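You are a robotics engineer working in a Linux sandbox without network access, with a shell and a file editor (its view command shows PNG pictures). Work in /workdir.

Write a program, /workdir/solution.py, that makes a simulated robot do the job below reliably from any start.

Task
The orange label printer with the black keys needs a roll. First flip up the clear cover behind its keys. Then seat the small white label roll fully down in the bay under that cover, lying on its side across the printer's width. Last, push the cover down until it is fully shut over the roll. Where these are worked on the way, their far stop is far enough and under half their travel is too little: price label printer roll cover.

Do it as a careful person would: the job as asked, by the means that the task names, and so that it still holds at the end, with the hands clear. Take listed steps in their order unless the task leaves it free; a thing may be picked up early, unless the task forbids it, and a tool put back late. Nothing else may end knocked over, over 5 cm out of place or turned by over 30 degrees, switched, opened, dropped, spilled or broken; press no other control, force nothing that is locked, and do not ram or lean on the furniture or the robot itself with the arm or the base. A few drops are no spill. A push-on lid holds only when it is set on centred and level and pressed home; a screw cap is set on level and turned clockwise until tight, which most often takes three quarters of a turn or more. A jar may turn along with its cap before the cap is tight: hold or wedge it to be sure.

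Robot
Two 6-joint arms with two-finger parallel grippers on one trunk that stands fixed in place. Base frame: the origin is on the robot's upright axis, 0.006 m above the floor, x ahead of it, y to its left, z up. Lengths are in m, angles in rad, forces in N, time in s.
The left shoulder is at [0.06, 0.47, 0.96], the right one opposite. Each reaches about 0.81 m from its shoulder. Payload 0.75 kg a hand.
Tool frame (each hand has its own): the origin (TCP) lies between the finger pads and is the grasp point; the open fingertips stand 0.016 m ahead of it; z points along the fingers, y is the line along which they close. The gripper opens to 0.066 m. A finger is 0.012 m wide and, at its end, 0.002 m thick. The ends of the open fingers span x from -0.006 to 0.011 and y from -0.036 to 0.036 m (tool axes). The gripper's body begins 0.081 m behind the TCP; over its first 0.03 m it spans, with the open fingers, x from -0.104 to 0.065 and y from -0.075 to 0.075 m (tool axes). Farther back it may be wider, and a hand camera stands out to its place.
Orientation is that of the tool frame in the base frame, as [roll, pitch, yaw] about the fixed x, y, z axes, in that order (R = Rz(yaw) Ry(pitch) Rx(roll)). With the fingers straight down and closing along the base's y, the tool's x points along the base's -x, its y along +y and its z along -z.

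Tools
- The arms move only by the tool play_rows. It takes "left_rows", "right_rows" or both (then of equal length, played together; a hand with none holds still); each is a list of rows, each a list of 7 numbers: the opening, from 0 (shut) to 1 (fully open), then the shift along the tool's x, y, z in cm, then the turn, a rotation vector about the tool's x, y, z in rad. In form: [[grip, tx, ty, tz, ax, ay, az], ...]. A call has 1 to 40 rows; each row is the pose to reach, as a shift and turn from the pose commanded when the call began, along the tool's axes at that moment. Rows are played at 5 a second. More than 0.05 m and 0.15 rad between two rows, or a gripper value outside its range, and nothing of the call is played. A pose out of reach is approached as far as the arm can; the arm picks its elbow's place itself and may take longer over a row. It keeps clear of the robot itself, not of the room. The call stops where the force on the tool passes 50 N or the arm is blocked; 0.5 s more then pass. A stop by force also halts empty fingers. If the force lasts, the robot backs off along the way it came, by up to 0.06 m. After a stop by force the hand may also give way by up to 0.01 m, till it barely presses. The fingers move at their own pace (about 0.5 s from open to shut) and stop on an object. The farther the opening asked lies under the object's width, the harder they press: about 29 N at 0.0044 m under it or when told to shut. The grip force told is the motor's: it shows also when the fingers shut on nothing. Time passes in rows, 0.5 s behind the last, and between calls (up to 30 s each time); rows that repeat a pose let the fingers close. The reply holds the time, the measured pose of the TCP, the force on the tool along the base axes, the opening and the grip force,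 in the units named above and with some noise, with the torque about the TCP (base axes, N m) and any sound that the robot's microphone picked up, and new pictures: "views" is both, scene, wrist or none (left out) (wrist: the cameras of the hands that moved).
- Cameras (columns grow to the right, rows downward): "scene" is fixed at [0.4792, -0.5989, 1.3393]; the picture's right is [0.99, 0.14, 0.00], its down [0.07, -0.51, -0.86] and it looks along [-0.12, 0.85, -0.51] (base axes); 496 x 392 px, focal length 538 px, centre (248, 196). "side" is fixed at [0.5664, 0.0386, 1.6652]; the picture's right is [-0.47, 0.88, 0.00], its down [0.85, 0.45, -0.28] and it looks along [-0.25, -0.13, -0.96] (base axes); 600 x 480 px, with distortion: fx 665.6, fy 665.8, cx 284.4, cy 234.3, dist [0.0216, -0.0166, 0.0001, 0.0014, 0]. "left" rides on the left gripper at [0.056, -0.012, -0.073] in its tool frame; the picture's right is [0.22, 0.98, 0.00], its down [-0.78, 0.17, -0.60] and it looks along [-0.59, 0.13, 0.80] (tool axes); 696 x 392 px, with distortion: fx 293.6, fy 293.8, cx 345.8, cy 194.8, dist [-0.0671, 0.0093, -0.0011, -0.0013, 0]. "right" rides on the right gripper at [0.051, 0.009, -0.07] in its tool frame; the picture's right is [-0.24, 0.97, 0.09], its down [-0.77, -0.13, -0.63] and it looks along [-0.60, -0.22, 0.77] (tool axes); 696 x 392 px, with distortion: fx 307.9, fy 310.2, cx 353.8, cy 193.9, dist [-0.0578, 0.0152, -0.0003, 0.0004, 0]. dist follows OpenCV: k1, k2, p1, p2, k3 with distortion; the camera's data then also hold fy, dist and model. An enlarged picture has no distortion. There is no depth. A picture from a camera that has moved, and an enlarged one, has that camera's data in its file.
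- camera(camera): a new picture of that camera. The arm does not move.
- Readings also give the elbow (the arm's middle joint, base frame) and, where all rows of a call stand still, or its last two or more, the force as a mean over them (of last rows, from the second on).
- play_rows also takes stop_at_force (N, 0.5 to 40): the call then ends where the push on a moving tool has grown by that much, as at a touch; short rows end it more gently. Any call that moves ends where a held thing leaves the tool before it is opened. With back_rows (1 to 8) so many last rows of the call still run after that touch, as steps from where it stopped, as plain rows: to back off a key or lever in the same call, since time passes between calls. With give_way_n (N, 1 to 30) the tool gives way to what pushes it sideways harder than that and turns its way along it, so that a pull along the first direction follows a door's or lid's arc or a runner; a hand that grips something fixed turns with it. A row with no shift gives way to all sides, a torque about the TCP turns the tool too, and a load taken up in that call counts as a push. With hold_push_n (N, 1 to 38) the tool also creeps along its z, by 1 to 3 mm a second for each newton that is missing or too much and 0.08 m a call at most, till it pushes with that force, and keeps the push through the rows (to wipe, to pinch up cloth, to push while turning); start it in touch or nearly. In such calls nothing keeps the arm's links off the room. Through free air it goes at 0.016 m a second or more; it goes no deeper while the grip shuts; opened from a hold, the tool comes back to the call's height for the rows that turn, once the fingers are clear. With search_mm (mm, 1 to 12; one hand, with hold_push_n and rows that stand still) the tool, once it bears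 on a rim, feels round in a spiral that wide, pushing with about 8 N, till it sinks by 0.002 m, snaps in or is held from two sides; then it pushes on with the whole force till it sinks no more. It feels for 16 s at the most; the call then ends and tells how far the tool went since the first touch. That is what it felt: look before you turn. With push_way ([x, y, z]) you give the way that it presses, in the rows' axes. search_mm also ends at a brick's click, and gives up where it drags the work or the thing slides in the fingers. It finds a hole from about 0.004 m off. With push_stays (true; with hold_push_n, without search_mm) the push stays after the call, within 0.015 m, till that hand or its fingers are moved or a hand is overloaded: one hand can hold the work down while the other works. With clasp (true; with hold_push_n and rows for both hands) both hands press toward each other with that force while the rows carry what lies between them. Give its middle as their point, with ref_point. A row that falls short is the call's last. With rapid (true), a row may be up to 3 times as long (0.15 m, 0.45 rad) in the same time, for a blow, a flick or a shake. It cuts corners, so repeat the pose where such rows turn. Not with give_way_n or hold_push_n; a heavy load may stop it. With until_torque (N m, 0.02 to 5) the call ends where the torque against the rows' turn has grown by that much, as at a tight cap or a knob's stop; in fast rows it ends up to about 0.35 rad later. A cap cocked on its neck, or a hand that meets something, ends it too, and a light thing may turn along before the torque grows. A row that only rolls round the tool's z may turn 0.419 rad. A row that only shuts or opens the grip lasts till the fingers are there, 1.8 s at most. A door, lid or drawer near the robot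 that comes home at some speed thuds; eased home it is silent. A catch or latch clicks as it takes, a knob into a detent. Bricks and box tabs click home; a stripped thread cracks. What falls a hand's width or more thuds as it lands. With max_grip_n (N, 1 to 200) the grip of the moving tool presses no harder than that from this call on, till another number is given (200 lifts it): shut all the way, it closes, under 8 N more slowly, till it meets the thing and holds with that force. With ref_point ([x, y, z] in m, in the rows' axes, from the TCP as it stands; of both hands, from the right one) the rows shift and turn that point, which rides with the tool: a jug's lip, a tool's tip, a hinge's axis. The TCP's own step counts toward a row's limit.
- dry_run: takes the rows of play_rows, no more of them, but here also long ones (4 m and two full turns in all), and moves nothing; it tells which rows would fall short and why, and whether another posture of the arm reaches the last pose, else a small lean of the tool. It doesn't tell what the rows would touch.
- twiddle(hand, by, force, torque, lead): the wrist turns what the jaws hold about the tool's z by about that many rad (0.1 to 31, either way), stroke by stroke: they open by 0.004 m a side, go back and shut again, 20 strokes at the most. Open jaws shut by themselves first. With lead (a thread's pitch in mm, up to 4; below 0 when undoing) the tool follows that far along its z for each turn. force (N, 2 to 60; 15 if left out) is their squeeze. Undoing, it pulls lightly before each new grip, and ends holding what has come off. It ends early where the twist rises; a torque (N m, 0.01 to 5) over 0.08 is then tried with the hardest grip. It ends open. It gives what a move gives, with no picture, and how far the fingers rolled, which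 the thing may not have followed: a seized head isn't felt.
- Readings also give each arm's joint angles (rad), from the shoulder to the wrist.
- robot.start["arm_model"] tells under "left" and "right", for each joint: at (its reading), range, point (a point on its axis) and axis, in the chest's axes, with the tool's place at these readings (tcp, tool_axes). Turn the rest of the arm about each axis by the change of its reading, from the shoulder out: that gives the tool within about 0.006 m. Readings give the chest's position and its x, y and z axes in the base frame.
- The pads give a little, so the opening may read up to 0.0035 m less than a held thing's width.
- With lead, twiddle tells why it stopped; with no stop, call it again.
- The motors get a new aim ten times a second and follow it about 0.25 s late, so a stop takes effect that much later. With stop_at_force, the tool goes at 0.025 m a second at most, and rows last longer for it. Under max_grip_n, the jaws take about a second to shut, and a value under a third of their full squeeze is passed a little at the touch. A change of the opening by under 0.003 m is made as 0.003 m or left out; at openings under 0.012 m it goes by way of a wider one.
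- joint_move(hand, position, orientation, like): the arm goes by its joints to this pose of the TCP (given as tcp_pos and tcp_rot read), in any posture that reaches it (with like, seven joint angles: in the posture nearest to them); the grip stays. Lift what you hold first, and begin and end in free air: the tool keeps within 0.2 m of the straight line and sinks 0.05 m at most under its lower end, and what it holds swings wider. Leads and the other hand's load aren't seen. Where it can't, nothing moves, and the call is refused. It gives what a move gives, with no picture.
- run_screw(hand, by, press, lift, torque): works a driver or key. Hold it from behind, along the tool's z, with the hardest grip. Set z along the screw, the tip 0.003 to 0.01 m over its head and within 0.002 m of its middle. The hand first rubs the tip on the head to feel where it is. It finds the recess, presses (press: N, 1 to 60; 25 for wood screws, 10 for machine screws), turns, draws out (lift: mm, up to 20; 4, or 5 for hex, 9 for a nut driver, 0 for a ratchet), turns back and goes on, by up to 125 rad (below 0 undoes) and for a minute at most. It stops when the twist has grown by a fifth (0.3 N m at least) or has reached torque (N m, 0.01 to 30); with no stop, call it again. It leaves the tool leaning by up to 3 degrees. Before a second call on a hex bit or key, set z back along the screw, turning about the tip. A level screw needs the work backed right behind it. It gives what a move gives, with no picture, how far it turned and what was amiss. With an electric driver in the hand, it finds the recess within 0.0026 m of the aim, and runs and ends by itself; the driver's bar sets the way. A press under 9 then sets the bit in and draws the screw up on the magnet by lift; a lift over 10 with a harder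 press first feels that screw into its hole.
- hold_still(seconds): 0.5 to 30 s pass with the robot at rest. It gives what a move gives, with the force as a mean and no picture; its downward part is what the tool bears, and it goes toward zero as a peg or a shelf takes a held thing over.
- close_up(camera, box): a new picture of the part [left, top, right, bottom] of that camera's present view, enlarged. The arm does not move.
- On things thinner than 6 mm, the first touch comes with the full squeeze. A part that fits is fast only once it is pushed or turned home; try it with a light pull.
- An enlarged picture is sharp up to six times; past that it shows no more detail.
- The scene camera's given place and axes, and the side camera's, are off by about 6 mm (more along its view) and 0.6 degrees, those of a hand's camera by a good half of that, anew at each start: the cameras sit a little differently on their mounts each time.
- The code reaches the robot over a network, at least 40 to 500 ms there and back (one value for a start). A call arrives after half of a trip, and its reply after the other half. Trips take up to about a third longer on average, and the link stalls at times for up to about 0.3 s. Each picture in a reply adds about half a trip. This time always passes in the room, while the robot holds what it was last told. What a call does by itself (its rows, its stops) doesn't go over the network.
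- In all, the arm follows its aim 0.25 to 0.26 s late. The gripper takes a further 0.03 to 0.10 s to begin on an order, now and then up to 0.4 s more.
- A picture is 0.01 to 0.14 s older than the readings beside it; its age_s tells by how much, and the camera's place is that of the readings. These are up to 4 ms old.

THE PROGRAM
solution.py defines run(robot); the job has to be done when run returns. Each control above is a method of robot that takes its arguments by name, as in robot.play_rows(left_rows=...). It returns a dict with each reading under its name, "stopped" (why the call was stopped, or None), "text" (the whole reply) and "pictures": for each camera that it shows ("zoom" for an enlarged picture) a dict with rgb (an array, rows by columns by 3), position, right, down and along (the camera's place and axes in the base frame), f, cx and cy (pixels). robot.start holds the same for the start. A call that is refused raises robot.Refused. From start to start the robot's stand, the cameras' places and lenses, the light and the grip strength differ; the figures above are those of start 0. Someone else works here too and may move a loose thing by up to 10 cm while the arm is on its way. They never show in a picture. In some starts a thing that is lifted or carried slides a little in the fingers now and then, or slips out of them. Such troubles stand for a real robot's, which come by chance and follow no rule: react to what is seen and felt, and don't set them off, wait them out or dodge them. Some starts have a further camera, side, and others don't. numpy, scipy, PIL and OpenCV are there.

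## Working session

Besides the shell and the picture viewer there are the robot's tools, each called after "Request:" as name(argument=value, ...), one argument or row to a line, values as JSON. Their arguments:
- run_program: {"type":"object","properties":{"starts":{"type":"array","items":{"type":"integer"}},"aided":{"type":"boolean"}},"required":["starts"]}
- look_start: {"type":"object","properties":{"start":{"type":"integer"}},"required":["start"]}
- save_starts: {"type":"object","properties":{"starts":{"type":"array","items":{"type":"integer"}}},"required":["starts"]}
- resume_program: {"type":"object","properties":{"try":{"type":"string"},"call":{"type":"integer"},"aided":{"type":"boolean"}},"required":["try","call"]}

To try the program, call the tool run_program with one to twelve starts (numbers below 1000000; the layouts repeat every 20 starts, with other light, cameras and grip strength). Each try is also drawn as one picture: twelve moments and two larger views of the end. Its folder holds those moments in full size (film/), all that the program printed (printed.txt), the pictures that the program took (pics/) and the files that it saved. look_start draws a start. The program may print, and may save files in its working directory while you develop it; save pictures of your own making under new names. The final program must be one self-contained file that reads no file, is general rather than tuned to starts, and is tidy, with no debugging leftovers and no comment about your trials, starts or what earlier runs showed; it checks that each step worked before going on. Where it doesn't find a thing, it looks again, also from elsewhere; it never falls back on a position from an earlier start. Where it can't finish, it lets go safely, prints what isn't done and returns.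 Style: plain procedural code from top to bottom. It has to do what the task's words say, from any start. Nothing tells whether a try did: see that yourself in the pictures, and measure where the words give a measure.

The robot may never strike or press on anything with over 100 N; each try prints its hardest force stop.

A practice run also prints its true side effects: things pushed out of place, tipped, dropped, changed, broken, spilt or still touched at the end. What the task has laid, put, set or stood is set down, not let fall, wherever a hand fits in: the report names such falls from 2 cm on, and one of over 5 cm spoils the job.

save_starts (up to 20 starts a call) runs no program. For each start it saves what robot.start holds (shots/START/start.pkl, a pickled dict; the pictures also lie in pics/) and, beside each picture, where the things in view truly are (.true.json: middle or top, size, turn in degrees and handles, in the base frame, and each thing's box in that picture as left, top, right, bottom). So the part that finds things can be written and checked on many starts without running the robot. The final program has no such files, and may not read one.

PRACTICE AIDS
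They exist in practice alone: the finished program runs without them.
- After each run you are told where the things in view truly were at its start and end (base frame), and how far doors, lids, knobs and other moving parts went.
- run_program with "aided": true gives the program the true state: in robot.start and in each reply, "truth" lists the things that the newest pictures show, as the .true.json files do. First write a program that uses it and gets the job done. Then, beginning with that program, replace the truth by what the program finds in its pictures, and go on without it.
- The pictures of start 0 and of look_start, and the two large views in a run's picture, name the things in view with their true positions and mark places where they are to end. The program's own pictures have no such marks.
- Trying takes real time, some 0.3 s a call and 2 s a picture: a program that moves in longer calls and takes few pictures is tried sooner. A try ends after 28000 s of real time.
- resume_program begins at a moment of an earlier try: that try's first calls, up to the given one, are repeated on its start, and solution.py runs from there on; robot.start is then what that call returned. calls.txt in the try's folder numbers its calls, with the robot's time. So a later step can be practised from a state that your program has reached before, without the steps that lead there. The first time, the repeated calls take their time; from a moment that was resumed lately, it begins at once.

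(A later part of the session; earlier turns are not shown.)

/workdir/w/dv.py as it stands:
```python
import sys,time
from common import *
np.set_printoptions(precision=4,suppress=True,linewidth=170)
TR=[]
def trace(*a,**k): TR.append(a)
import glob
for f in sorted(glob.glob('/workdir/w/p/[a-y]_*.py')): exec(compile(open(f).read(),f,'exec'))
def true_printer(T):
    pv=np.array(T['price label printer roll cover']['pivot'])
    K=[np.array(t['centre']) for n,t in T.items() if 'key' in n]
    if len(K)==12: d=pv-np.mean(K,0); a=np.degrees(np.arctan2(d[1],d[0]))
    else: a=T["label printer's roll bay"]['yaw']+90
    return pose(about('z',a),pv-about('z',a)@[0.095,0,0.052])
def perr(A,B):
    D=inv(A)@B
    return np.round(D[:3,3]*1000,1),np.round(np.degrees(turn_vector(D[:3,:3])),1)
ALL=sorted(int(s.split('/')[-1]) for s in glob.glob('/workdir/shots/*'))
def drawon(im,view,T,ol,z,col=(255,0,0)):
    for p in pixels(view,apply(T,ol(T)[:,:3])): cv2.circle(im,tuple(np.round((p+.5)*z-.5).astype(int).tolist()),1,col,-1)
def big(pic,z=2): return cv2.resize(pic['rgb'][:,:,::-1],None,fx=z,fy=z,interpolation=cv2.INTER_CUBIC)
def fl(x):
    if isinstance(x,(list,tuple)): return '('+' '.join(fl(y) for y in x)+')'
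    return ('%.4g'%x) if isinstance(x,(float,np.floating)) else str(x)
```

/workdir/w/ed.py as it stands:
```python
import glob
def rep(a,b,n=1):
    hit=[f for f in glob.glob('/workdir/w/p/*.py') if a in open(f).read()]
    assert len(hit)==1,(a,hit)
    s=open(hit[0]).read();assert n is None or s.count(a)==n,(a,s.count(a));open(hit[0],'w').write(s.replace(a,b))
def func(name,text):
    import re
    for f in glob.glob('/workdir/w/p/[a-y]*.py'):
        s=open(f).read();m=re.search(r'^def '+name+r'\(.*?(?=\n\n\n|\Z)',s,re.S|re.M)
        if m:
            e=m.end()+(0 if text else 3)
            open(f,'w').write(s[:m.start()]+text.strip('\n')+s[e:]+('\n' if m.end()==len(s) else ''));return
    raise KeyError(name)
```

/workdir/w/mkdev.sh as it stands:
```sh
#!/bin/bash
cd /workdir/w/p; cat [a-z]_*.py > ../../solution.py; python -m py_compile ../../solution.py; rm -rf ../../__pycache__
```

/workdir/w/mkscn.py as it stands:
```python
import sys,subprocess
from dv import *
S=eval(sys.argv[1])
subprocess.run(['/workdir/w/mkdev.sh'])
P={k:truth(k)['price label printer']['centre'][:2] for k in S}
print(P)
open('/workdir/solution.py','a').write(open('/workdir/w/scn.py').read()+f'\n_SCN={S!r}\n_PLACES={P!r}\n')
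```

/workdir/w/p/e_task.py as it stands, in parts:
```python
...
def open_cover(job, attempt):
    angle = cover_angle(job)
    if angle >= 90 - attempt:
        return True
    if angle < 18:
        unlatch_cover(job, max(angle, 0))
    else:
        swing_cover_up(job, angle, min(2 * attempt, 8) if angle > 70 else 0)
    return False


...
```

Request:
run_program(
  starts=[0,1,3,9,13],
  aided=true,
)

```text
start 0: the program ran to its end; ended at 201 s after 117 calls; force stops 0; side effects: none; picture: runs/018_start0/film.png
truly, at the start (base frame, m): price label printer roll cover middle [0.515, -0.057, 0.868], turned to -0.0 degrees (shut 0.0, open 90.0); label roll middle [0.492, 0.083, 0.807], turned -87.0 degrees; label printer's roll bay top [0.519, -0.057, 0.844], turned -87.0 degrees; price label printer clear key middle [0.38, -0.03, 0.821], slid to -0.0 (shut 0.0, open 0.002); price label printer seven key middle [0.4, -0.029, 0.826], slid to -0.0 (shut 0.0, open 0.002); price label printer four key middle [0.42, -0.028, 0.831], slid to -0.0 (shut 0.0, open 0.002); price label printer one key middle [0.44, -0.027, 0.836], slid to -0.0 (shut 0.0, open 0.002); price label printer zero key middle [0.381, -0.064, 0.821], slid to -0.0 (shut 0.0, open 0.002); price label printer eight key middle [0.401, -0.063, 0.826], slid to -0.0 (shut 0.0, open 0.002); price label printer print key middle [0.383, -0.098, 0.821], slid to -0.0 (shut 0.0, open 0.002); price label printer five key middle [0.421, -0.062, 0.831], slid to -0.0 (shut 0.0, open 0.002); price label printer nine key middle [0.403, -0.097, 0.826], slid to -0.0 (shut 0.0, open 0.002); price label printer two key middle [0.441, -0.061, 0.836], slid to -0.0 (shut 0.0, open 0.002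); price label printer six key middle [0.423, -0.096, 0.831], slid to -0.0 (shut 0.0, open 0.002); price label printer three key middle [0.443, -0.095, 0.836], slid to -0.0 (shut 0.0, open 0.002); price label printer middle [0.464, -0.06, 0.821], turned -87.0 degrees
truly, at the end (base frame, m): price label printer roll cover middle [0.528, -0.066, 0.868], turned to -0.0 degrees (shut 0.0, open 90.0); label roll middle [0.531, -0.065, 0.857], turned 3.0 degrees; label printer's roll bay top [0.532, -0.065, 0.844], turned -88.0 degrees; price label printer four key middle [0.433, -0.036, 0.831], slid to -0.0 (shut 0.0, open 0.002); price label printer one key middle [0.453, -0.035, 0.836], slid to -0.0 (shut 0.0, open 0.002); price label printer six key middle [0.436, -0.104, 0.831], slid to -0.0 (shut 0.0, open 0.002); price label printer seven key middle [0.413, -0.037, 0.826], slid to -0.0 (shut 0.0, open 0.002); price label printer three key middle [0.456, -0.103, 0.836], slid to -0.0 (shut 0.0, open 0.002); price label printer nine key middle [0.416, -0.104, 0.826], slid to -0.0 (shut 0.0, open 0.002); price label printer clear key middle [0.393, -0.037, 0.821], slid to -0.0 (shut 0.0, open 0.002); price label printer print key middle [0.396, -0.105, 0.821], slid to -0.0 (shut 0.0, open 0.002); price label printer five key middle [0.434, -0.07, 0.831], slid to -0.0 (shut 0.0, open 0.002); price label printer two key middle [0.454, -0.069, 0.836], slid to -0.0 (shut 0.0, open 0.002); price label printer eight key middle [0.414, -0.071, 0.826], slid to -0.0 (shut 0.0, open 0.002); price label printer zero key middle [0.394, -0.071, 0.821], slid to -0.0 (shut 0.0, open 0.002); price label printer middle [0.477, -0.068, 0.821], turned -88.0 degrees
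truly, parts that move: price label printer roll cover turns from 0 (shut) to 90 (open) degrees: -0 at the start, -0 to 87.9 on the way, -0 at the end; price label printer clear key slides from 0 (shut) to 2 (open) mm: -0 at the start, -0 to -0 on the way, -0 at the end; price label printer seven key slides from 0 (shut) to 2 (open) mm: -0 at the start, -0 to -0 on the way, -0 at the end; price label printer four key slides from 0 (shut) to 2 (open) mm: -0 at the start, -0 to -0 on the way, -0 at the end; price label printer one key slides from 0 (shut) to 2 (open) mm: -0 at the start, -0 to -0 on the way, -0 at the end; price label printer zero key slides from 0 (shut) to 2 (open) mm: -0 at the start, -0 to -0 on the way, -0 at the end; price label printer eight key slides from 0 (shut) to 2 (open) mm: -0 at the start, -0 to -0 on the way, -0 at the end; price label printer print key slides from 0 (shut) to 2 (open) mm: -0 at the start, -0 to -0 on the way, -0 at the end
scenario ('put', 0.055, 0.013, -90)
Setback: the roll is no longer where it was
Done: the roll lies in its bay and the cover is shut.

start 1: the program ran to its end; ended at 208 s after 102 calls; force stops 0; side effects: none; picture: runs/018_start1/film.png
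truly, at the start (base frame, m): price label printer roll cover middle [0.474, -0.037, 0.878], turned to -0.0 degrees (shut 0.0, open 90.0); label roll middle [0.444, 0.102, 0.818], turned -84.0 degrees; label printer's roll bay top [0.479, -0.036, 0.854], turned -84.0 degrees; price label printer print key middle [0.345, -0.084, 0.832], slid to -0.0 (shut 0.0, open 0.002); price label printer nine key middle [0.365, -0.082, 0.837], slid to -0.0 (shut 0.0, open 0.002); price label printer zero key middle [0.341, -0.05, 0.832], slid to -0.0 (shut 0.0, open 0.002); price label printer six key middle [0.385, -0.08, 0.841], slid to -0.0 (shut 0.0, open 0.002); price label printer eight key middle [0.361, -0.048, 0.837], slid to -0.0 (shut 0.0, open 0.002); price label printer five key middle [0.381, -0.046, 0.841], slid to -0.0 (shut 0.0, open 0.002); price label printer three key middle [0.405, -0.078, 0.846], slid to -0.0 (shut 0.0, open 0.002); price label printer clear key middle [0.338, -0.017, 0.832], slid to -0.0 (shut 0.0, open 0.002); price label printer two key middle [0.401, -0.044, 0.846], slid to -0.0 (shut 0.0, open 0.002); price label printer seven key middle [0.358, -0.015, 0.837], slid to -0.0 (shut 0.0, open 0.002); price label printer four key middle [0.378, -0.012, 0.841], slid to -0.0 (shut 0.0, open 0.002); price label printer one key middle [0.398, -0.01, 0.846], slid to -0.0 (shut 0.0, open 0.002); price label printer middle [0.424, -0.042, 0.832], turned -84.0 degrees
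truly, at the end (base frame, m): price label printer roll cover middle [0.473, -0.036, 0.878], turned to -0.0 degrees (shut 0.0, open 90.0); label roll middle [0.479, -0.037, 0.868], turned -174.0 degrees; label printer's roll bay top [0.477, -0.035, 0.854], turned -84.0 degrees; price label printer six key middle [0.384, -0.08, 0.841], slid to -0.0 (shut 0.0, open 0.002); price label printer three key middle [0.403, -0.078, 0.846], slid to -0.0 (shut 0.0, open 0.002); price label printer nine key middle [0.364, -0.082, 0.837], slid to -0.0 (shut 0.0, open 0.002); price label printer four key middle [0.376, -0.012, 0.841], slid to -0.0 (shut 0.0, open 0.002); price label printer one key middle [0.396, -0.01, 0.846], slid to -0.0 (shut 0.0, open 0.002); price label printer seven key middle [0.356, -0.014, 0.837], slid to -0.0 (shut 0.0, open 0.002); price label printer print key middle [0.344, -0.084, 0.832], slid to -0.0 (shut 0.0, open 0.002); price label printer clear key middle [0.336, -0.017, 0.832], slid to -0.0 (shut 0.0, open 0.002); price label printer five key middle [0.38, -0.046, 0.841], slid to -0.0 (shut 0.0, open 0.002); price label printer two key middle [0.4, -0.044, 0.846], slid to -0.0 (shut 0.0, open 0.002); price label printer eight key middle [0.36, -0.048, 0.837], slid to -0.0 (shut 0.0, open 0.002); price label printer zero key middle [0.34, -0.05, 0.832], slid to -0.0 (shut 0.0, open 0.002); price label printer middle [0.423, -0.041, 0.832], turned -84.0 degrees
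truly, parts that move: price label printer roll cover turns from 0 (shut) to 90 (open) degrees: -0 at the start, -0 to 90 on the way, -0 at the end; price label printer print key slides from 0 (shut) to 2 (open) mm: -0 at the start, -0 to -0 on the way, -0 at the end; price label printer nine key slides from 0 (shut) to 2 (open) mm: -0 at the start, -0 to -0 on the way, -0 at the end; price label printer zero key slides from 0 (shut) to 2 (open) mm: -0 at the start, -0 to -0 on the way, -0 at the end; price label printer six key slides from 0 (shut) to 2 (open) mm: -0 at the start, -0 to -0 on the way, -0 at the end; price label printer eight key slides from 0 (shut) to 2 (open) mm: -0 at the start, -0 to -0 on the way, -0 at the end; price label printer five key slides from 0 (shut) to 2 (open) mm: -0 at the start, -0 to -0 on the way, -0 at the end; price label printer three key slides from 0 (shut) to 2 (open) mm: -0 at the start, -0 to -0 on the way, -0 at the end
scenario ('slip', 2, 0.95)
Setback: SCENARIO slip
Done: the roll lies in its bay and the cover is shut.

start 3: the program ran to its end; ended at 255 s after 145 calls; force stops 0; side effects: none; picture: runs/018_start3/film.png
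truly, at the start (base frame, m): price label printer roll cover middle [0.518, -0.008, 0.864], turned to -0.0 degrees (shut 0.0, open 90.0); label roll middle [0.488, 0.131, 0.804], turned -84.0 degrees; label printer's roll bay top [0.522, -0.007, 0.84], turned -85.0 degrees; price label printer print key middle [0.388, -0.054, 0.818], slid to -0.0 (shut 0.0, open 0.002); price label printer nine key middle [0.408, -0.052, 0.822], slid to -0.0 (shut 0.0, open 0.002); price label printer six key middle [0.428, -0.051, 0.827], slid to -0.0 (shut 0.0, open 0.002); price label printer three key middle [0.448, -0.049, 0.832], slid to -0.0 (shut 0.0, open 0.002); price label printer zero key middle [0.385, -0.021, 0.818], slid to -0.0 (shut 0.0, open 0.002); price label printer eight key middle [0.404, -0.019, 0.822], slid to -0.0 (shut 0.0, open 0.002); price label printer five key middle [0.424, -0.017, 0.827], slid to -0.0 (shut 0.0, open 0.002); price label printer two key middle [0.444, -0.015, 0.832], slid to -0.0 (shut 0.0, open 0.002); price label printer clear key middle [0.381, 0.013, 0.818], slid to -0.0 (shut 0.0, open 0.002); price label printer seven key middle [0.401, 0.015, 0.822], slid to -0.0 (shut 0.0, open 0.002); price label printer four key middle [0.421, 0.017, 0.827], slid to -0.0 (shut 0.0, open 0.002); price label printer one key middle [0.441, 0.019, 0.832], slid to -0.0 (shut 0.0, open 0.002); price label printer middle [0.467, -0.013, 0.818], turned -85.0 degrees
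truly, at the end (base frame, m): price label printer roll cover middle [0.519, -0.01, 0.864], turned to -0.0 degrees (shut 0.0, open 90.0); label roll middle [0.524, -0.008, 0.854], turned 5.0 degrees; label printer's roll bay top [0.523, -0.01, 0.84], turned -85.0 degrees; price label printer six key middle [0.428, -0.052, 0.827], slid to -0.0 (shut 0.0, open 0.002); price label printer three key middle [0.448, -0.05, 0.832], slid to -0.0 (shut 0.0, open 0.002); price label printer nine key middle [0.409, -0.054, 0.822], slid to -0.0 (shut 0.0, open 0.002); price label printer four key middle [0.423, 0.016, 0.827], slid to -0.0 (shut 0.0, open 0.002); price label printer one key middle [0.443, 0.017, 0.832], slid to -0.0 (shut 0.0, open 0.002); price label printer seven key middle [0.403, 0.014, 0.822], slid to -0.0 (shut 0.0, open 0.002); price label printer print key middle [0.389, -0.055, 0.818], slid to -0.0 (shut 0.0, open 0.002); price label printer clear key middle [0.383, 0.012, 0.818], slid to -0.0 (shut 0.0, open 0.002); price label printer five key middle [0.426, -0.018, 0.827], slid to -0.0 (shut 0.0, open 0.002); price label printer two key middle [0.446, -0.017, 0.832], slid to -0.0 (shut 0.0, open 0.002); price label printer eight key middle [0.406, -0.02, 0.822], slid to -0.0 (shut 0.0, open 0.002); price label printer zero key middle [0.386, -0.022, 0.818], slid to -0.0 (shut 0.0, open 0.002); price label printer middle [0.469, -0.015, 0.818], turned -85.0 degrees
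truly, parts that move: price label printer roll cover turns from 0 (shut) to 90 (open) degrees: -0 at the start, -0 to 90 on the way, -0 at the end; price label printer print key slides from 0 (shut) to 2 (open) mm: -0 at the start, -0 to -0 on the way, -0 at the end; price label printer nine key slides from 0 (shut) to 2 (open) mm: -0 at the start, -0 to -0 on the way, -0 at the end; price label printer six key slides from 0 (shut) to 2 (open) mm: -0 at the start, -0 to -0 on the way, -0 at the end; price label printer three key slides from 0 (shut) to 2 (open) mm: -0 at the start, -0 to -0 on the way, -0 at the end; price label printer zero key slides from 0 (shut) to 2 (open) mm: -0 at the start, -0 to -0 on the way, -0 at the end; price label printer eight key slides from 0 (shut) to 2 (open) mm: -0 at the start, -0 to -0 on the way, -0 at the end; price label printer five key slides from 0 (shut) to 2 (open) mm: -0 at the start, -0 to -0 on the way, -0 at the end
scenario ('put', 0.04, 0.084, 0, -24, 0.008)
Setback: the roll is no longer where it was
Done: the roll lies in its bay and the cover is shut.

start 9: the program ran to its end; ended at 225 s after 106 calls; force stops 0; side effects: none; picture: runs/018_start9/film.png
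truly, at the start (base frame, m): price label printer roll cover middle [0.476, -0.102, 0.881], turned to -0.0 degrees (shut 0.0, open 90.0); label roll middle [0.469, 0.04, 0.821], turned -94.0 degrees; label printer's roll bay top [0.48, -0.102, 0.858], turned -94.0 degrees; price label printer three key middle [0.4, -0.131, 0.849], slid to -0.0 (shut 0.0, open 0.002); price label printer six key middle [0.38, -0.13, 0.844], slid to -0.0 (shut 0.0, open 0.002); price label printer nine key middle [0.36, -0.128, 0.84], slid to -0.0 (shut 0.0, open 0.002); price label printer print key middle [0.34, -0.127, 0.835], slid to -0.0 (shut 0.0, open 0.002); price label printer two key middle [0.402, -0.097, 0.849], slid to -0.0 (shut 0.0, open 0.002); price label printer five key middle [0.382, -0.096, 0.844], slid to -0.0 (shut 0.0, open 0.002); price label printer eight key middle [0.362, -0.094, 0.84], slid to -0.0 (shut 0.0, open 0.002); price label printer zero key middle [0.342, -0.093, 0.835], slid to -0.0 (shut 0.0, open 0.002); price label printer one key middle [0.404, -0.063, 0.849], slid to -0.0 (shut 0.0, open 0.002); price label printer four key middle [0.384, -0.062, 0.844], slid to -0.0 (shut 0.0, open 0.002); price label printer middle [0.425, -0.099, 0.835], turned -94.0 degrees; price label printer seven key middle [0.364, -0.061, 0.84], slid to -0.0 (shut 0.0, open 0.002); price label printer clear key middle [0.344, -0.059, 0.835], slid to -0.0 (shut 0.0, open 0.002)
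truly, at the end (base frame, m): price label printer roll cover middle [0.476, -0.101, 0.881], turned to -0.0 degrees (shut 0.0, open 90.0); label roll middle [0.482, -0.1, 0.871], turned 177.0 degrees; label printer's roll bay top [0.481, -0.101, 0.858], turned -93.0 degrees; price label printer six key middle [0.381, -0.13, 0.844], slid to -0.0 (shut 0.0, open 0.002); price label printer three key middle [0.401, -0.131, 0.849], slid to -0.0 (shut 0.0, open 0.002); price label printer four key middle [0.385, -0.062, 0.844], slid to -0.0 (shut 0.0, open 0.002); price label printer one key middle [0.404, -0.063, 0.849], slid to -0.0 (shut 0.0, open 0.002); price label printer nine key middle [0.361, -0.129, 0.84], slid to -0.0 (shut 0.0, open 0.002); price label printer seven key middle [0.365, -0.061, 0.84], slid to -0.0 (shut 0.0, open 0.002); price label printer print key middle [0.341, -0.128, 0.835], slid to -0.0 (shut 0.0, open 0.002); price label printer clear key middle [0.345, -0.06, 0.835], slid to -0.0 (shut 0.0, open 0.002); price label printer five key middle [0.383, -0.096, 0.844], slid to -0.0 (shut 0.0, open 0.002); price label printer two key middle [0.403, -0.097, 0.849], slid to -0.0 (shut 0.0, open 0.002); price label printer eight key middle [0.363, -0.095, 0.84], slid to -0.0 (shut 0.0, open 0.002); price label printer zero key middle [0.343, -0.094, 0.835], slid to -0.0 (shut 0.0, open 0.002); price label printer middle [0.426, -0.098, 0.835], turned -93.0 degrees
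truly, parts that move: price label printer roll cover turns from 0 (shut) to 90 (open) degrees: -0 at the start, -0 to 90 on the way, -0 at the end; price label printer three key slides from 0 (shut) to 2 (open) mm: -0 at the start, -0 to -0 on the way, -0 at the end; price label printer six key slides from 0 (shut) to 2 (open) mm: -0 at the start, -0 to -0 on the way, -0 at the end; price label printer nine key slides from 0 (shut) to 2 (open) mm: -0 at the start, -0 to -0 on the way, -0 at the end; price label printer print key slides from 0 (shut) to 2 (open) mm: -0 at the start, -0 to -0 on the way, -0 at the end; price label printer two key slides from 0 (shut) to 2 (open) mm: -0 at the start, -0 to -0 on the way, -0 at the end; price label printer five key slides from 0 (shut) to 2 (open) mm: -0 at the start, -0 to -0 on the way, -0 at the end; price label printer eight key slides from 0 (shut) to 2 (open) mm: -0 at the start, -0 to -0 on the way, -0 at the end
scenario ('slip', 3, 0.5)
Setback: SCENARIO slip
Done: the roll lies in its bay and the cover is shut.

start 13: the program ran to its end; ended at 211 s after 119 calls; force stops 0; side effects: none; picture: runs/018_start13/film.png
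truly, at the start (base frame, m): price label printer roll cover middle [0.431, -0.072, 0.87], turned to -0.0 degrees (shut 0.0, open 90.0); label roll middle [0.408, 0.068, 0.81], turned -87.0 degrees; label printer's roll bay top [0.436, -0.072, 0.846], turned -87.0 degrees; price label printer three key middle [0.359, -0.11, 0.838], slid to -0.0 (shut 0.0, open 0.002); price label printer six key middle [0.339, -0.111, 0.833], slid to -0.0 (shut 0.0, open 0.002); price label printer nine key middle [0.32, -0.112, 0.829], slid to -0.0 (shut 0.0, open 0.002); price label printer four key middle [0.336, -0.043, 0.833], slid to -0.0 (shut 0.0, open 0.002); price label printer seven key middle [0.316, -0.044, 0.829], slid to -0.0 (shut 0.0, open 0.002); price label printer one key middle [0.356, -0.042, 0.838], slid to -0.0 (shut 0.0, open 0.002); price label printer print key middle [0.3, -0.113, 0.824], slid to -0.0 (shut 0.0, open 0.002); price label printer clear key middle [0.296, -0.045, 0.824], slid to -0.0 (shut 0.0, open 0.002); price label printer two key middle [0.358, -0.076, 0.838], slid to -0.0 (shut 0.0, open 0.002); price label printer five key middle [0.338, -0.077, 0.833], slid to -0.0 (shut 0.0, open 0.002); price label printer eight key middle [0.318, -0.078, 0.829], slid to -0.0 (shut 0.0, open 0.002); price label printer zero key middle [0.298, -0.079, 0.824], slid to -0.0 (shut 0.0, open 0.002); price label printer middle [0.381, -0.075, 0.824], turned -87.0 degrees
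truly, at the end (base frame, m): price label printer roll cover middle [0.433, -0.073, 0.87], turned to -0.0 degrees (shut 0.0, open 90.0); label roll middle [0.438, -0.073, 0.86], turned 4.0 degrees; label printer's roll bay top [0.437, -0.073, 0.846], turned -87.0 degrees; price label printer four key middle [0.337, -0.045, 0.833], slid to -0.0 (shut 0.0, open 0.002); price label printer one key middle [0.357, -0.043, 0.838], slid to -0.0 (shut 0.0, open 0.002); price label printer seven key middle [0.317, -0.046, 0.829], slid to -0.0 (shut 0.0, open 0.002); price label printer clear key middle [0.297, -0.047, 0.824], slid to -0.0 (shut 0.0, open 0.002); price label printer six key middle [0.341, -0.113, 0.833], slid to -0.0 (shut 0.0, open 0.002); price label printer three key middle [0.361, -0.111, 0.838], slid to -0.0 (shut 0.0, open 0.002); price label printer nine key middle [0.321, -0.114, 0.829], slid to -0.0 (shut 0.0, open 0.002); price label printer print key middle [0.301, -0.115, 0.824], slid to -0.0 (shut 0.0, open 0.002); price label printer five key middle [0.339, -0.079, 0.833], slid to -0.0 (shut 0.0, open 0.002); price label printer two key middle [0.359, -0.077, 0.838], slid to -0.0 (shut 0.0, open 0.002); price label printer eight key middle [0.319, -0.08, 0.829], slid to -0.0 (shut 0.0, open 0.002); price label printer zero key middle [0.299, -0.081, 0.824], slid to -0.0 (shut 0.0, open 0.002); price label printer middle [0.382, -0.076, 0.824], turned -87.0 degrees
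truly, parts that move: price label printer roll cover turns from 0 (shut) to 90 (open) degrees: -0 at the start, -0 to 90 on the way, -0 at the end; price label printer three key slides from 0 (shut) to 2 (open) mm: -0 at the start, -0 to -0 on the way, -0 at the end; price label printer six key slides from 0 (shut) to 2 (open) mm: -0 at the start, -0 to -0 on the way, -0 at the end; price label printer nine key slides from 0 (shut) to 2 (open) mm: -0 at the start, -0 to -0 on the way, -0 at the end; price label printer four key slides from 0 (shut) to 2 (open) mm: -0 at the start, -0 to -0 on the way, -0 at the end; price label printer seven key slides from 0 (shut) to 2 (open) mm: -0 at the start, -0 to -0 on the way, -0 at the end; price label printer one key slides from 0 (shut) to 2 (open) mm: -0 at the start, -0 to -0 on the way, -0 at the end; price label printer print key slides from 0 (shut) to 2 (open) mm: -0 at the start, -0 to -0 on the way, -0 at the end
scenario ('put', 0.055, -0.012, -90)
Setback: the roll is no longer where it was
Done: the roll lies in its bay and the cover is shut.
```

```bash
cd /workdir && sed -n '/unlatch\/m l/,/rolls/p' runs/018_start0/out.txt | cut -c1-130 | head -34; for d in runs/018_start*; do echo $d; grep -E "SETBACK|SCEN|plan|rolls|  roll | tab " $d/out.txt | awk '/rolls/{print substr($0,1,38); next} /  roll /{print substr($0,1,15);next} {print substr($0,1,40)}' | tr '\n' ';' | sed 's/  */ /g'; echo; done
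```

```text
 20 unlatch/m l (1 16 52) err (-0.3 0 1) ++---+ (0 -2 -12 13 -4 -13) F (-12 12 6) 0
 21 unlatch/p l (4 16 52) err (2 -0.2 -0.2) 000000 (-8 51 26 -48 -36 0) F (6 -8 17) 0
 22 unlatch/m r (33 -1 102) err (-2 1.5 -3.9) ---+-- (-7 -44 -13 -5 7 -4) F (-7 -3 -9) 0.066
 24 unlatch/p r (40 -8 108) err (6.2 -6 5.6) 000000 (-6 -19 -13 -8 55 -1) F (-1 -4 -8) 0.0661
 25       true ((0.2 (0.568 -0.065 0.846)) (0.492 0.083 0.807))
 26 unlatch/p r (49 -11 131) err (8.9 -3 21.7) 000000 (-9 -29 -20 -14 83 -1) F (-2 -1 -8) 0.066
 27       true ((17.9 (0.569 -0.067 0.846)) (0.492 0.083 0.807))
 28 unlatch/m r (61 -4 141) err (-0.1 -0.6 -3.7) ---+-- (-1 -45 -18 20 -3 -27) F (-3 -3 -8) 0.066
 29       true ((28 (0.569 -0.067 0.846)) (0.492 0.083 0.807))
 30 unlatch/m l (-79 160 201) err (1.3 0.4 1.3) +---++ (1 -39 -14 -2 4 3) F (4 -3 -6) 0
 31 unlatch/m r (-46 -75 191) err (0.4 -1.7 2.6) +-+++- (1 -34 4 -11 4 3) F (11 10 -4) 0.066
 32 approac/m r (-80 -162 201) err (0.1 -1.5 0.7) ---+++ (-3 -32 -17 5 6 5) F (0 2 -8) 0.066
 33       true ((28.2 (0.569 -0.067 0.846)) (0.492 0.083 0.807))
 33   sight r 358 1 e (-8.5 7.4 1.4) (0.1 0.2 2.7) MOVED 1 (-1 -8 7 48 -44 -7) (475 -60 794) 1.4
 33 tab 28.3 0.96 1
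 34 approac/m r (-40 -12 99) err (0.5 -2.2 -1) ++---+ (4 -4 -18 -4 -4 9) F (-10 -14 1) 0.066
 35   sight r 186 0.93 e (-1.6 0.5 -1) (-0.2 -0.1 -0.2)  1 (0 -5 5 47 -44 -6) (477 -60 794) 1.5
 36 grip right 0 0
 37 swing_c/m r (4 -10 67) err (0.4 0 0) -+---+ (-4 -6 -14 2 -8 -5) F (-12 -14 4) 0
 38 swing_c/m r (98 -9 103) err (0.1 0.2 -0.8) -+---+ (-2 -8 -10 -17 -9 10) F (-16 -15 1) 0
 39       true ((87.2 (0.573 -0.064 0.846)) (0.492 0.083 0.807))
 40 swing_c/m r (17 -10 136) err (-0.9 -1.1 -7.9) +-++++ (3 -44 1 -1 2 2) F (13 16 -4) 0
 41 approac/m r (-80 -161 203) err (-0.5 -0.9 3.1) --+++- (-3 -31 -1 1 4 0) F (13 11 3) 0.066
 42       true ((87.4 (0.573 -0.064 0.846)) (0.492 0.083 0.807))
 42   sight r 349 1 e (-3.5 -1.4 1) (0.2 0.1 -1.1) MOVED 0 (0 -5 4 49 -44 -6) (480 -58 794) 2.7
 42 tab 88.4 0.96 1
 43 approac/m l (-81 160 200) err (-1.3 -0.2 0) -+-++- (-1 -2 -16 -3 2 3) F (-12 13 -6) 0.066
 44   sight l 338 0.96 e (1.9 0.1 4.4) (-0.7 -0.2 -0.1)  5 (-23 -4 -3 13 47 17) (480 -59 794) 2.8
 44 rolls ((1 (18 149 14) 2) (1 (18 149 14) 2) (0.45 (107 -132 13) -41))
runs/018_start0
 7 tab 0 0.98 1; 33 tab 28.3 0.96 1; 42 tab 88.4 0.96 1; 44 rolls ((1 (18 149 14) 2) (1 (18 14; 44 plan 2.949 left (0.027 0 42 0); 47 roll 1 (0; 49 roll 1 (1; 52 roll 0.83; 55 roll 0.97; 60 roll 0.85; 66 SCENARIO set up; 68 rolls ((0.97 (55 16 64) -91) (0.97; 68 plan 2.908 left (0.027 0 42 0); 71 roll 0.25; 71 SETBACK the roll is no longer where ; 76 rolls ((0.98 (55 16 64) -92) (0.98; 78 tab 88.1 0.97 1; 78 plan 5.333 right (0.027 180 32 -24); 81 roll 1 (0; 83 roll 1 (0; 86 roll 0.98; 89 roll 0.67; 94 roll 0.76;101 rolls ((1 (54 0 64) -90) (1 (54 0 ;103 tab 88.4 0.97 1;117 tab 0 0.99 1;
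runs/018_start1
 7 tab 0 0.94 1; 33 tab 35.1 0.89 1; 42 tab 91 0.95 1; 44 rolls ((1 (34 141 14) 1) (1 (34 14; 44 plan 1.444 left (0.027 0 32 0); 47 roll 1 (-; 49 roll 1 (0; 52 roll 0.77; 55 roll 0.9 ; 58 SETBACK SCENARIO slip; 63 rolls ((1 (38 113 14) -89) (1 (38 ; 65 tab 91.2 0.95 1; 65 plan 1.437 left (0.027 0 32 0); 68 roll 1 (-; 70 roll 1 (0; 74 roll 0.96; 77 roll 0.82; 82 roll 0.95; 89 rolls ((1 (55 -1 63) -90) (1 (55 -; 91 tab 90.2 0.96 1;102 tab 0 0.94 0.98;
runs/018_start13
 7 tab 0 0.98 1; 35 tab 35.3 0.94 1; 44 tab 90.7 0.94 0.92; 46 rolls ((1 (34 142 14) 0) (1 (34 14; 46 plan 1.551 left (0.027 0 32 0); 49 roll 1 (-; 51 roll 1 (0; 54 roll 0.87; 57 roll 0.86; 62 roll 0.93; 68 SCENARIO set up; 70 rolls ((0.98 (55 -11 63) -90) (0.5; 70 plan 1.566 left (0.027 0 32 0); 73 roll 0.12; 73 SETBACK the roll is no longer where ; 78 rolls ((0.98 (56 -11 64) -91) (0.5; 80 tab 90.5 0.95 1; 80 plan 3.111 right (0.027 180 32 -16); 83 roll 1 (0; 85 roll 1 (0; 88 roll 1 (0; 91 roll 0.63; 96 roll 0.71;103 rolls ((0.98 (56 0 64) -90) (0.98 ;105 tab 90.4 0.96 0.98;119 tab 0 0.97 1;
runs/018_start3
 7 tab 0 0.95 1; 33 tab 32.7 0.88 1; 42 tab 91.2 0.93 1; 44 rolls ((1 (34 141 14) 1) (1 (34 14; 44 plan 1.667 left (0.027 0 42 0); 47 roll 1 (-; 49 roll 1 (0; 52 roll 0.85; 55 roll 0.92; 63 SCENARIO set up; 65 rolls ((0.7 (34 87 14) 3) (0.63 (3; 67 rolls ((0.48 (112 -102 13) 15) (0.; 68 rolls ((0.55 (106 -107 13) 21) (0.; 69 rolls ((0.83 (34 86 14) 3) (0.83 (; 70 rolls ((0.67 (34 87 14) 3) (0.62 (; 71 rolls ((0.5 (157 -185 13) 1) (0.45; 71 plan 1.667 left (0.027 0 42 0); 74 roll 0.28; 74 SETBACK the roll is no longer where ; 79 rolls ((0.7 (35 87 14) 3) (0.63 (3; 81 rolls ((0.48 (112 -102 13) 15) (0.; 82 rolls ((0.52 (-43 -52 48) 11) (0.4; 83 rolls ((0.83 (34 86 14) 3) (0.83 (; 84 rolls ((0.68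 (35 87 14) 3) (0.68 (; 85 rolls ((0.48 (112 -102 13) 15) (0.; 87 tab 91.1 0.94 1; 87 plan 15 left (0.05 -90 42 0); 90 roll 0.97; 92 roll 0.98; 95 roll 0.91; 98 roll 0.95;107 rolls ((1 (35 129 14) 3) (1 (35 12;109 tab 90.8 0.94 1;109 plan 1.667 left (0.027 0 42 0);112 roll 1 (-;114 roll 0.98;117 roll 0.83;120 roll 0.89;125 roll 1 (0;132 rolls ((1 (55 2 63) -90) (1 (55 2 ;134 tab 90.6 0.94 1;145 tab 0 0.94 0.98;
runs/018_start9
 7 tab 0 0.97 1; 33 tab 35.7 0.9 1; 42 tab 90.8 0.93 0.98; 44 rolls ((1 (32 141 14) 0) (1 (32 14; 44 plan 3.398 left (0.027 0 42 0); 47 roll 1 (-; 49 roll 1 (0; 53 roll 0.79; 56 roll 0.88; 61 SETBACK SCENARIO slip; 66 rolls ((1 (73 116 14) 54) (1 (73 1; 68 tab 90.8 0.93 1; 68 plan 10.75 left (0.027 180 42 24); 71 roll 0.98; 73 roll 0.92; 77 roll 0.82; 80 roll 0.47; 85 roll 0.82; 92 rolls ((1 (55 2 63) -90) (0.48 (10; 94 tab 90.4 0.92 0.95;106 tab 0 0.97 1;
```

```bash
cd /workdir/w && python - <<'E'
from ed import *
rep('if angle >= 90 - attempt:','if angle >= np.clip(96 - 4 * attempt, 80, 88):')
E
python mkscn.py "{4:('printer','unlatch_cover',0.06,-0.07,12),9:('printer','seat_roll',-0.05,0.06,-10),13:('slip',3,0.85),3:('put',0.115,0.17,0),1:('printer','push_cover_down',0.05,0.08,15)}"
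```

```text
{4: [0.408, 0.001], 9: [0.425, -0.099], 13: [0.381, -0.075], 3: [0.467, -0.013], 1: [0.424, -0.042]}
```

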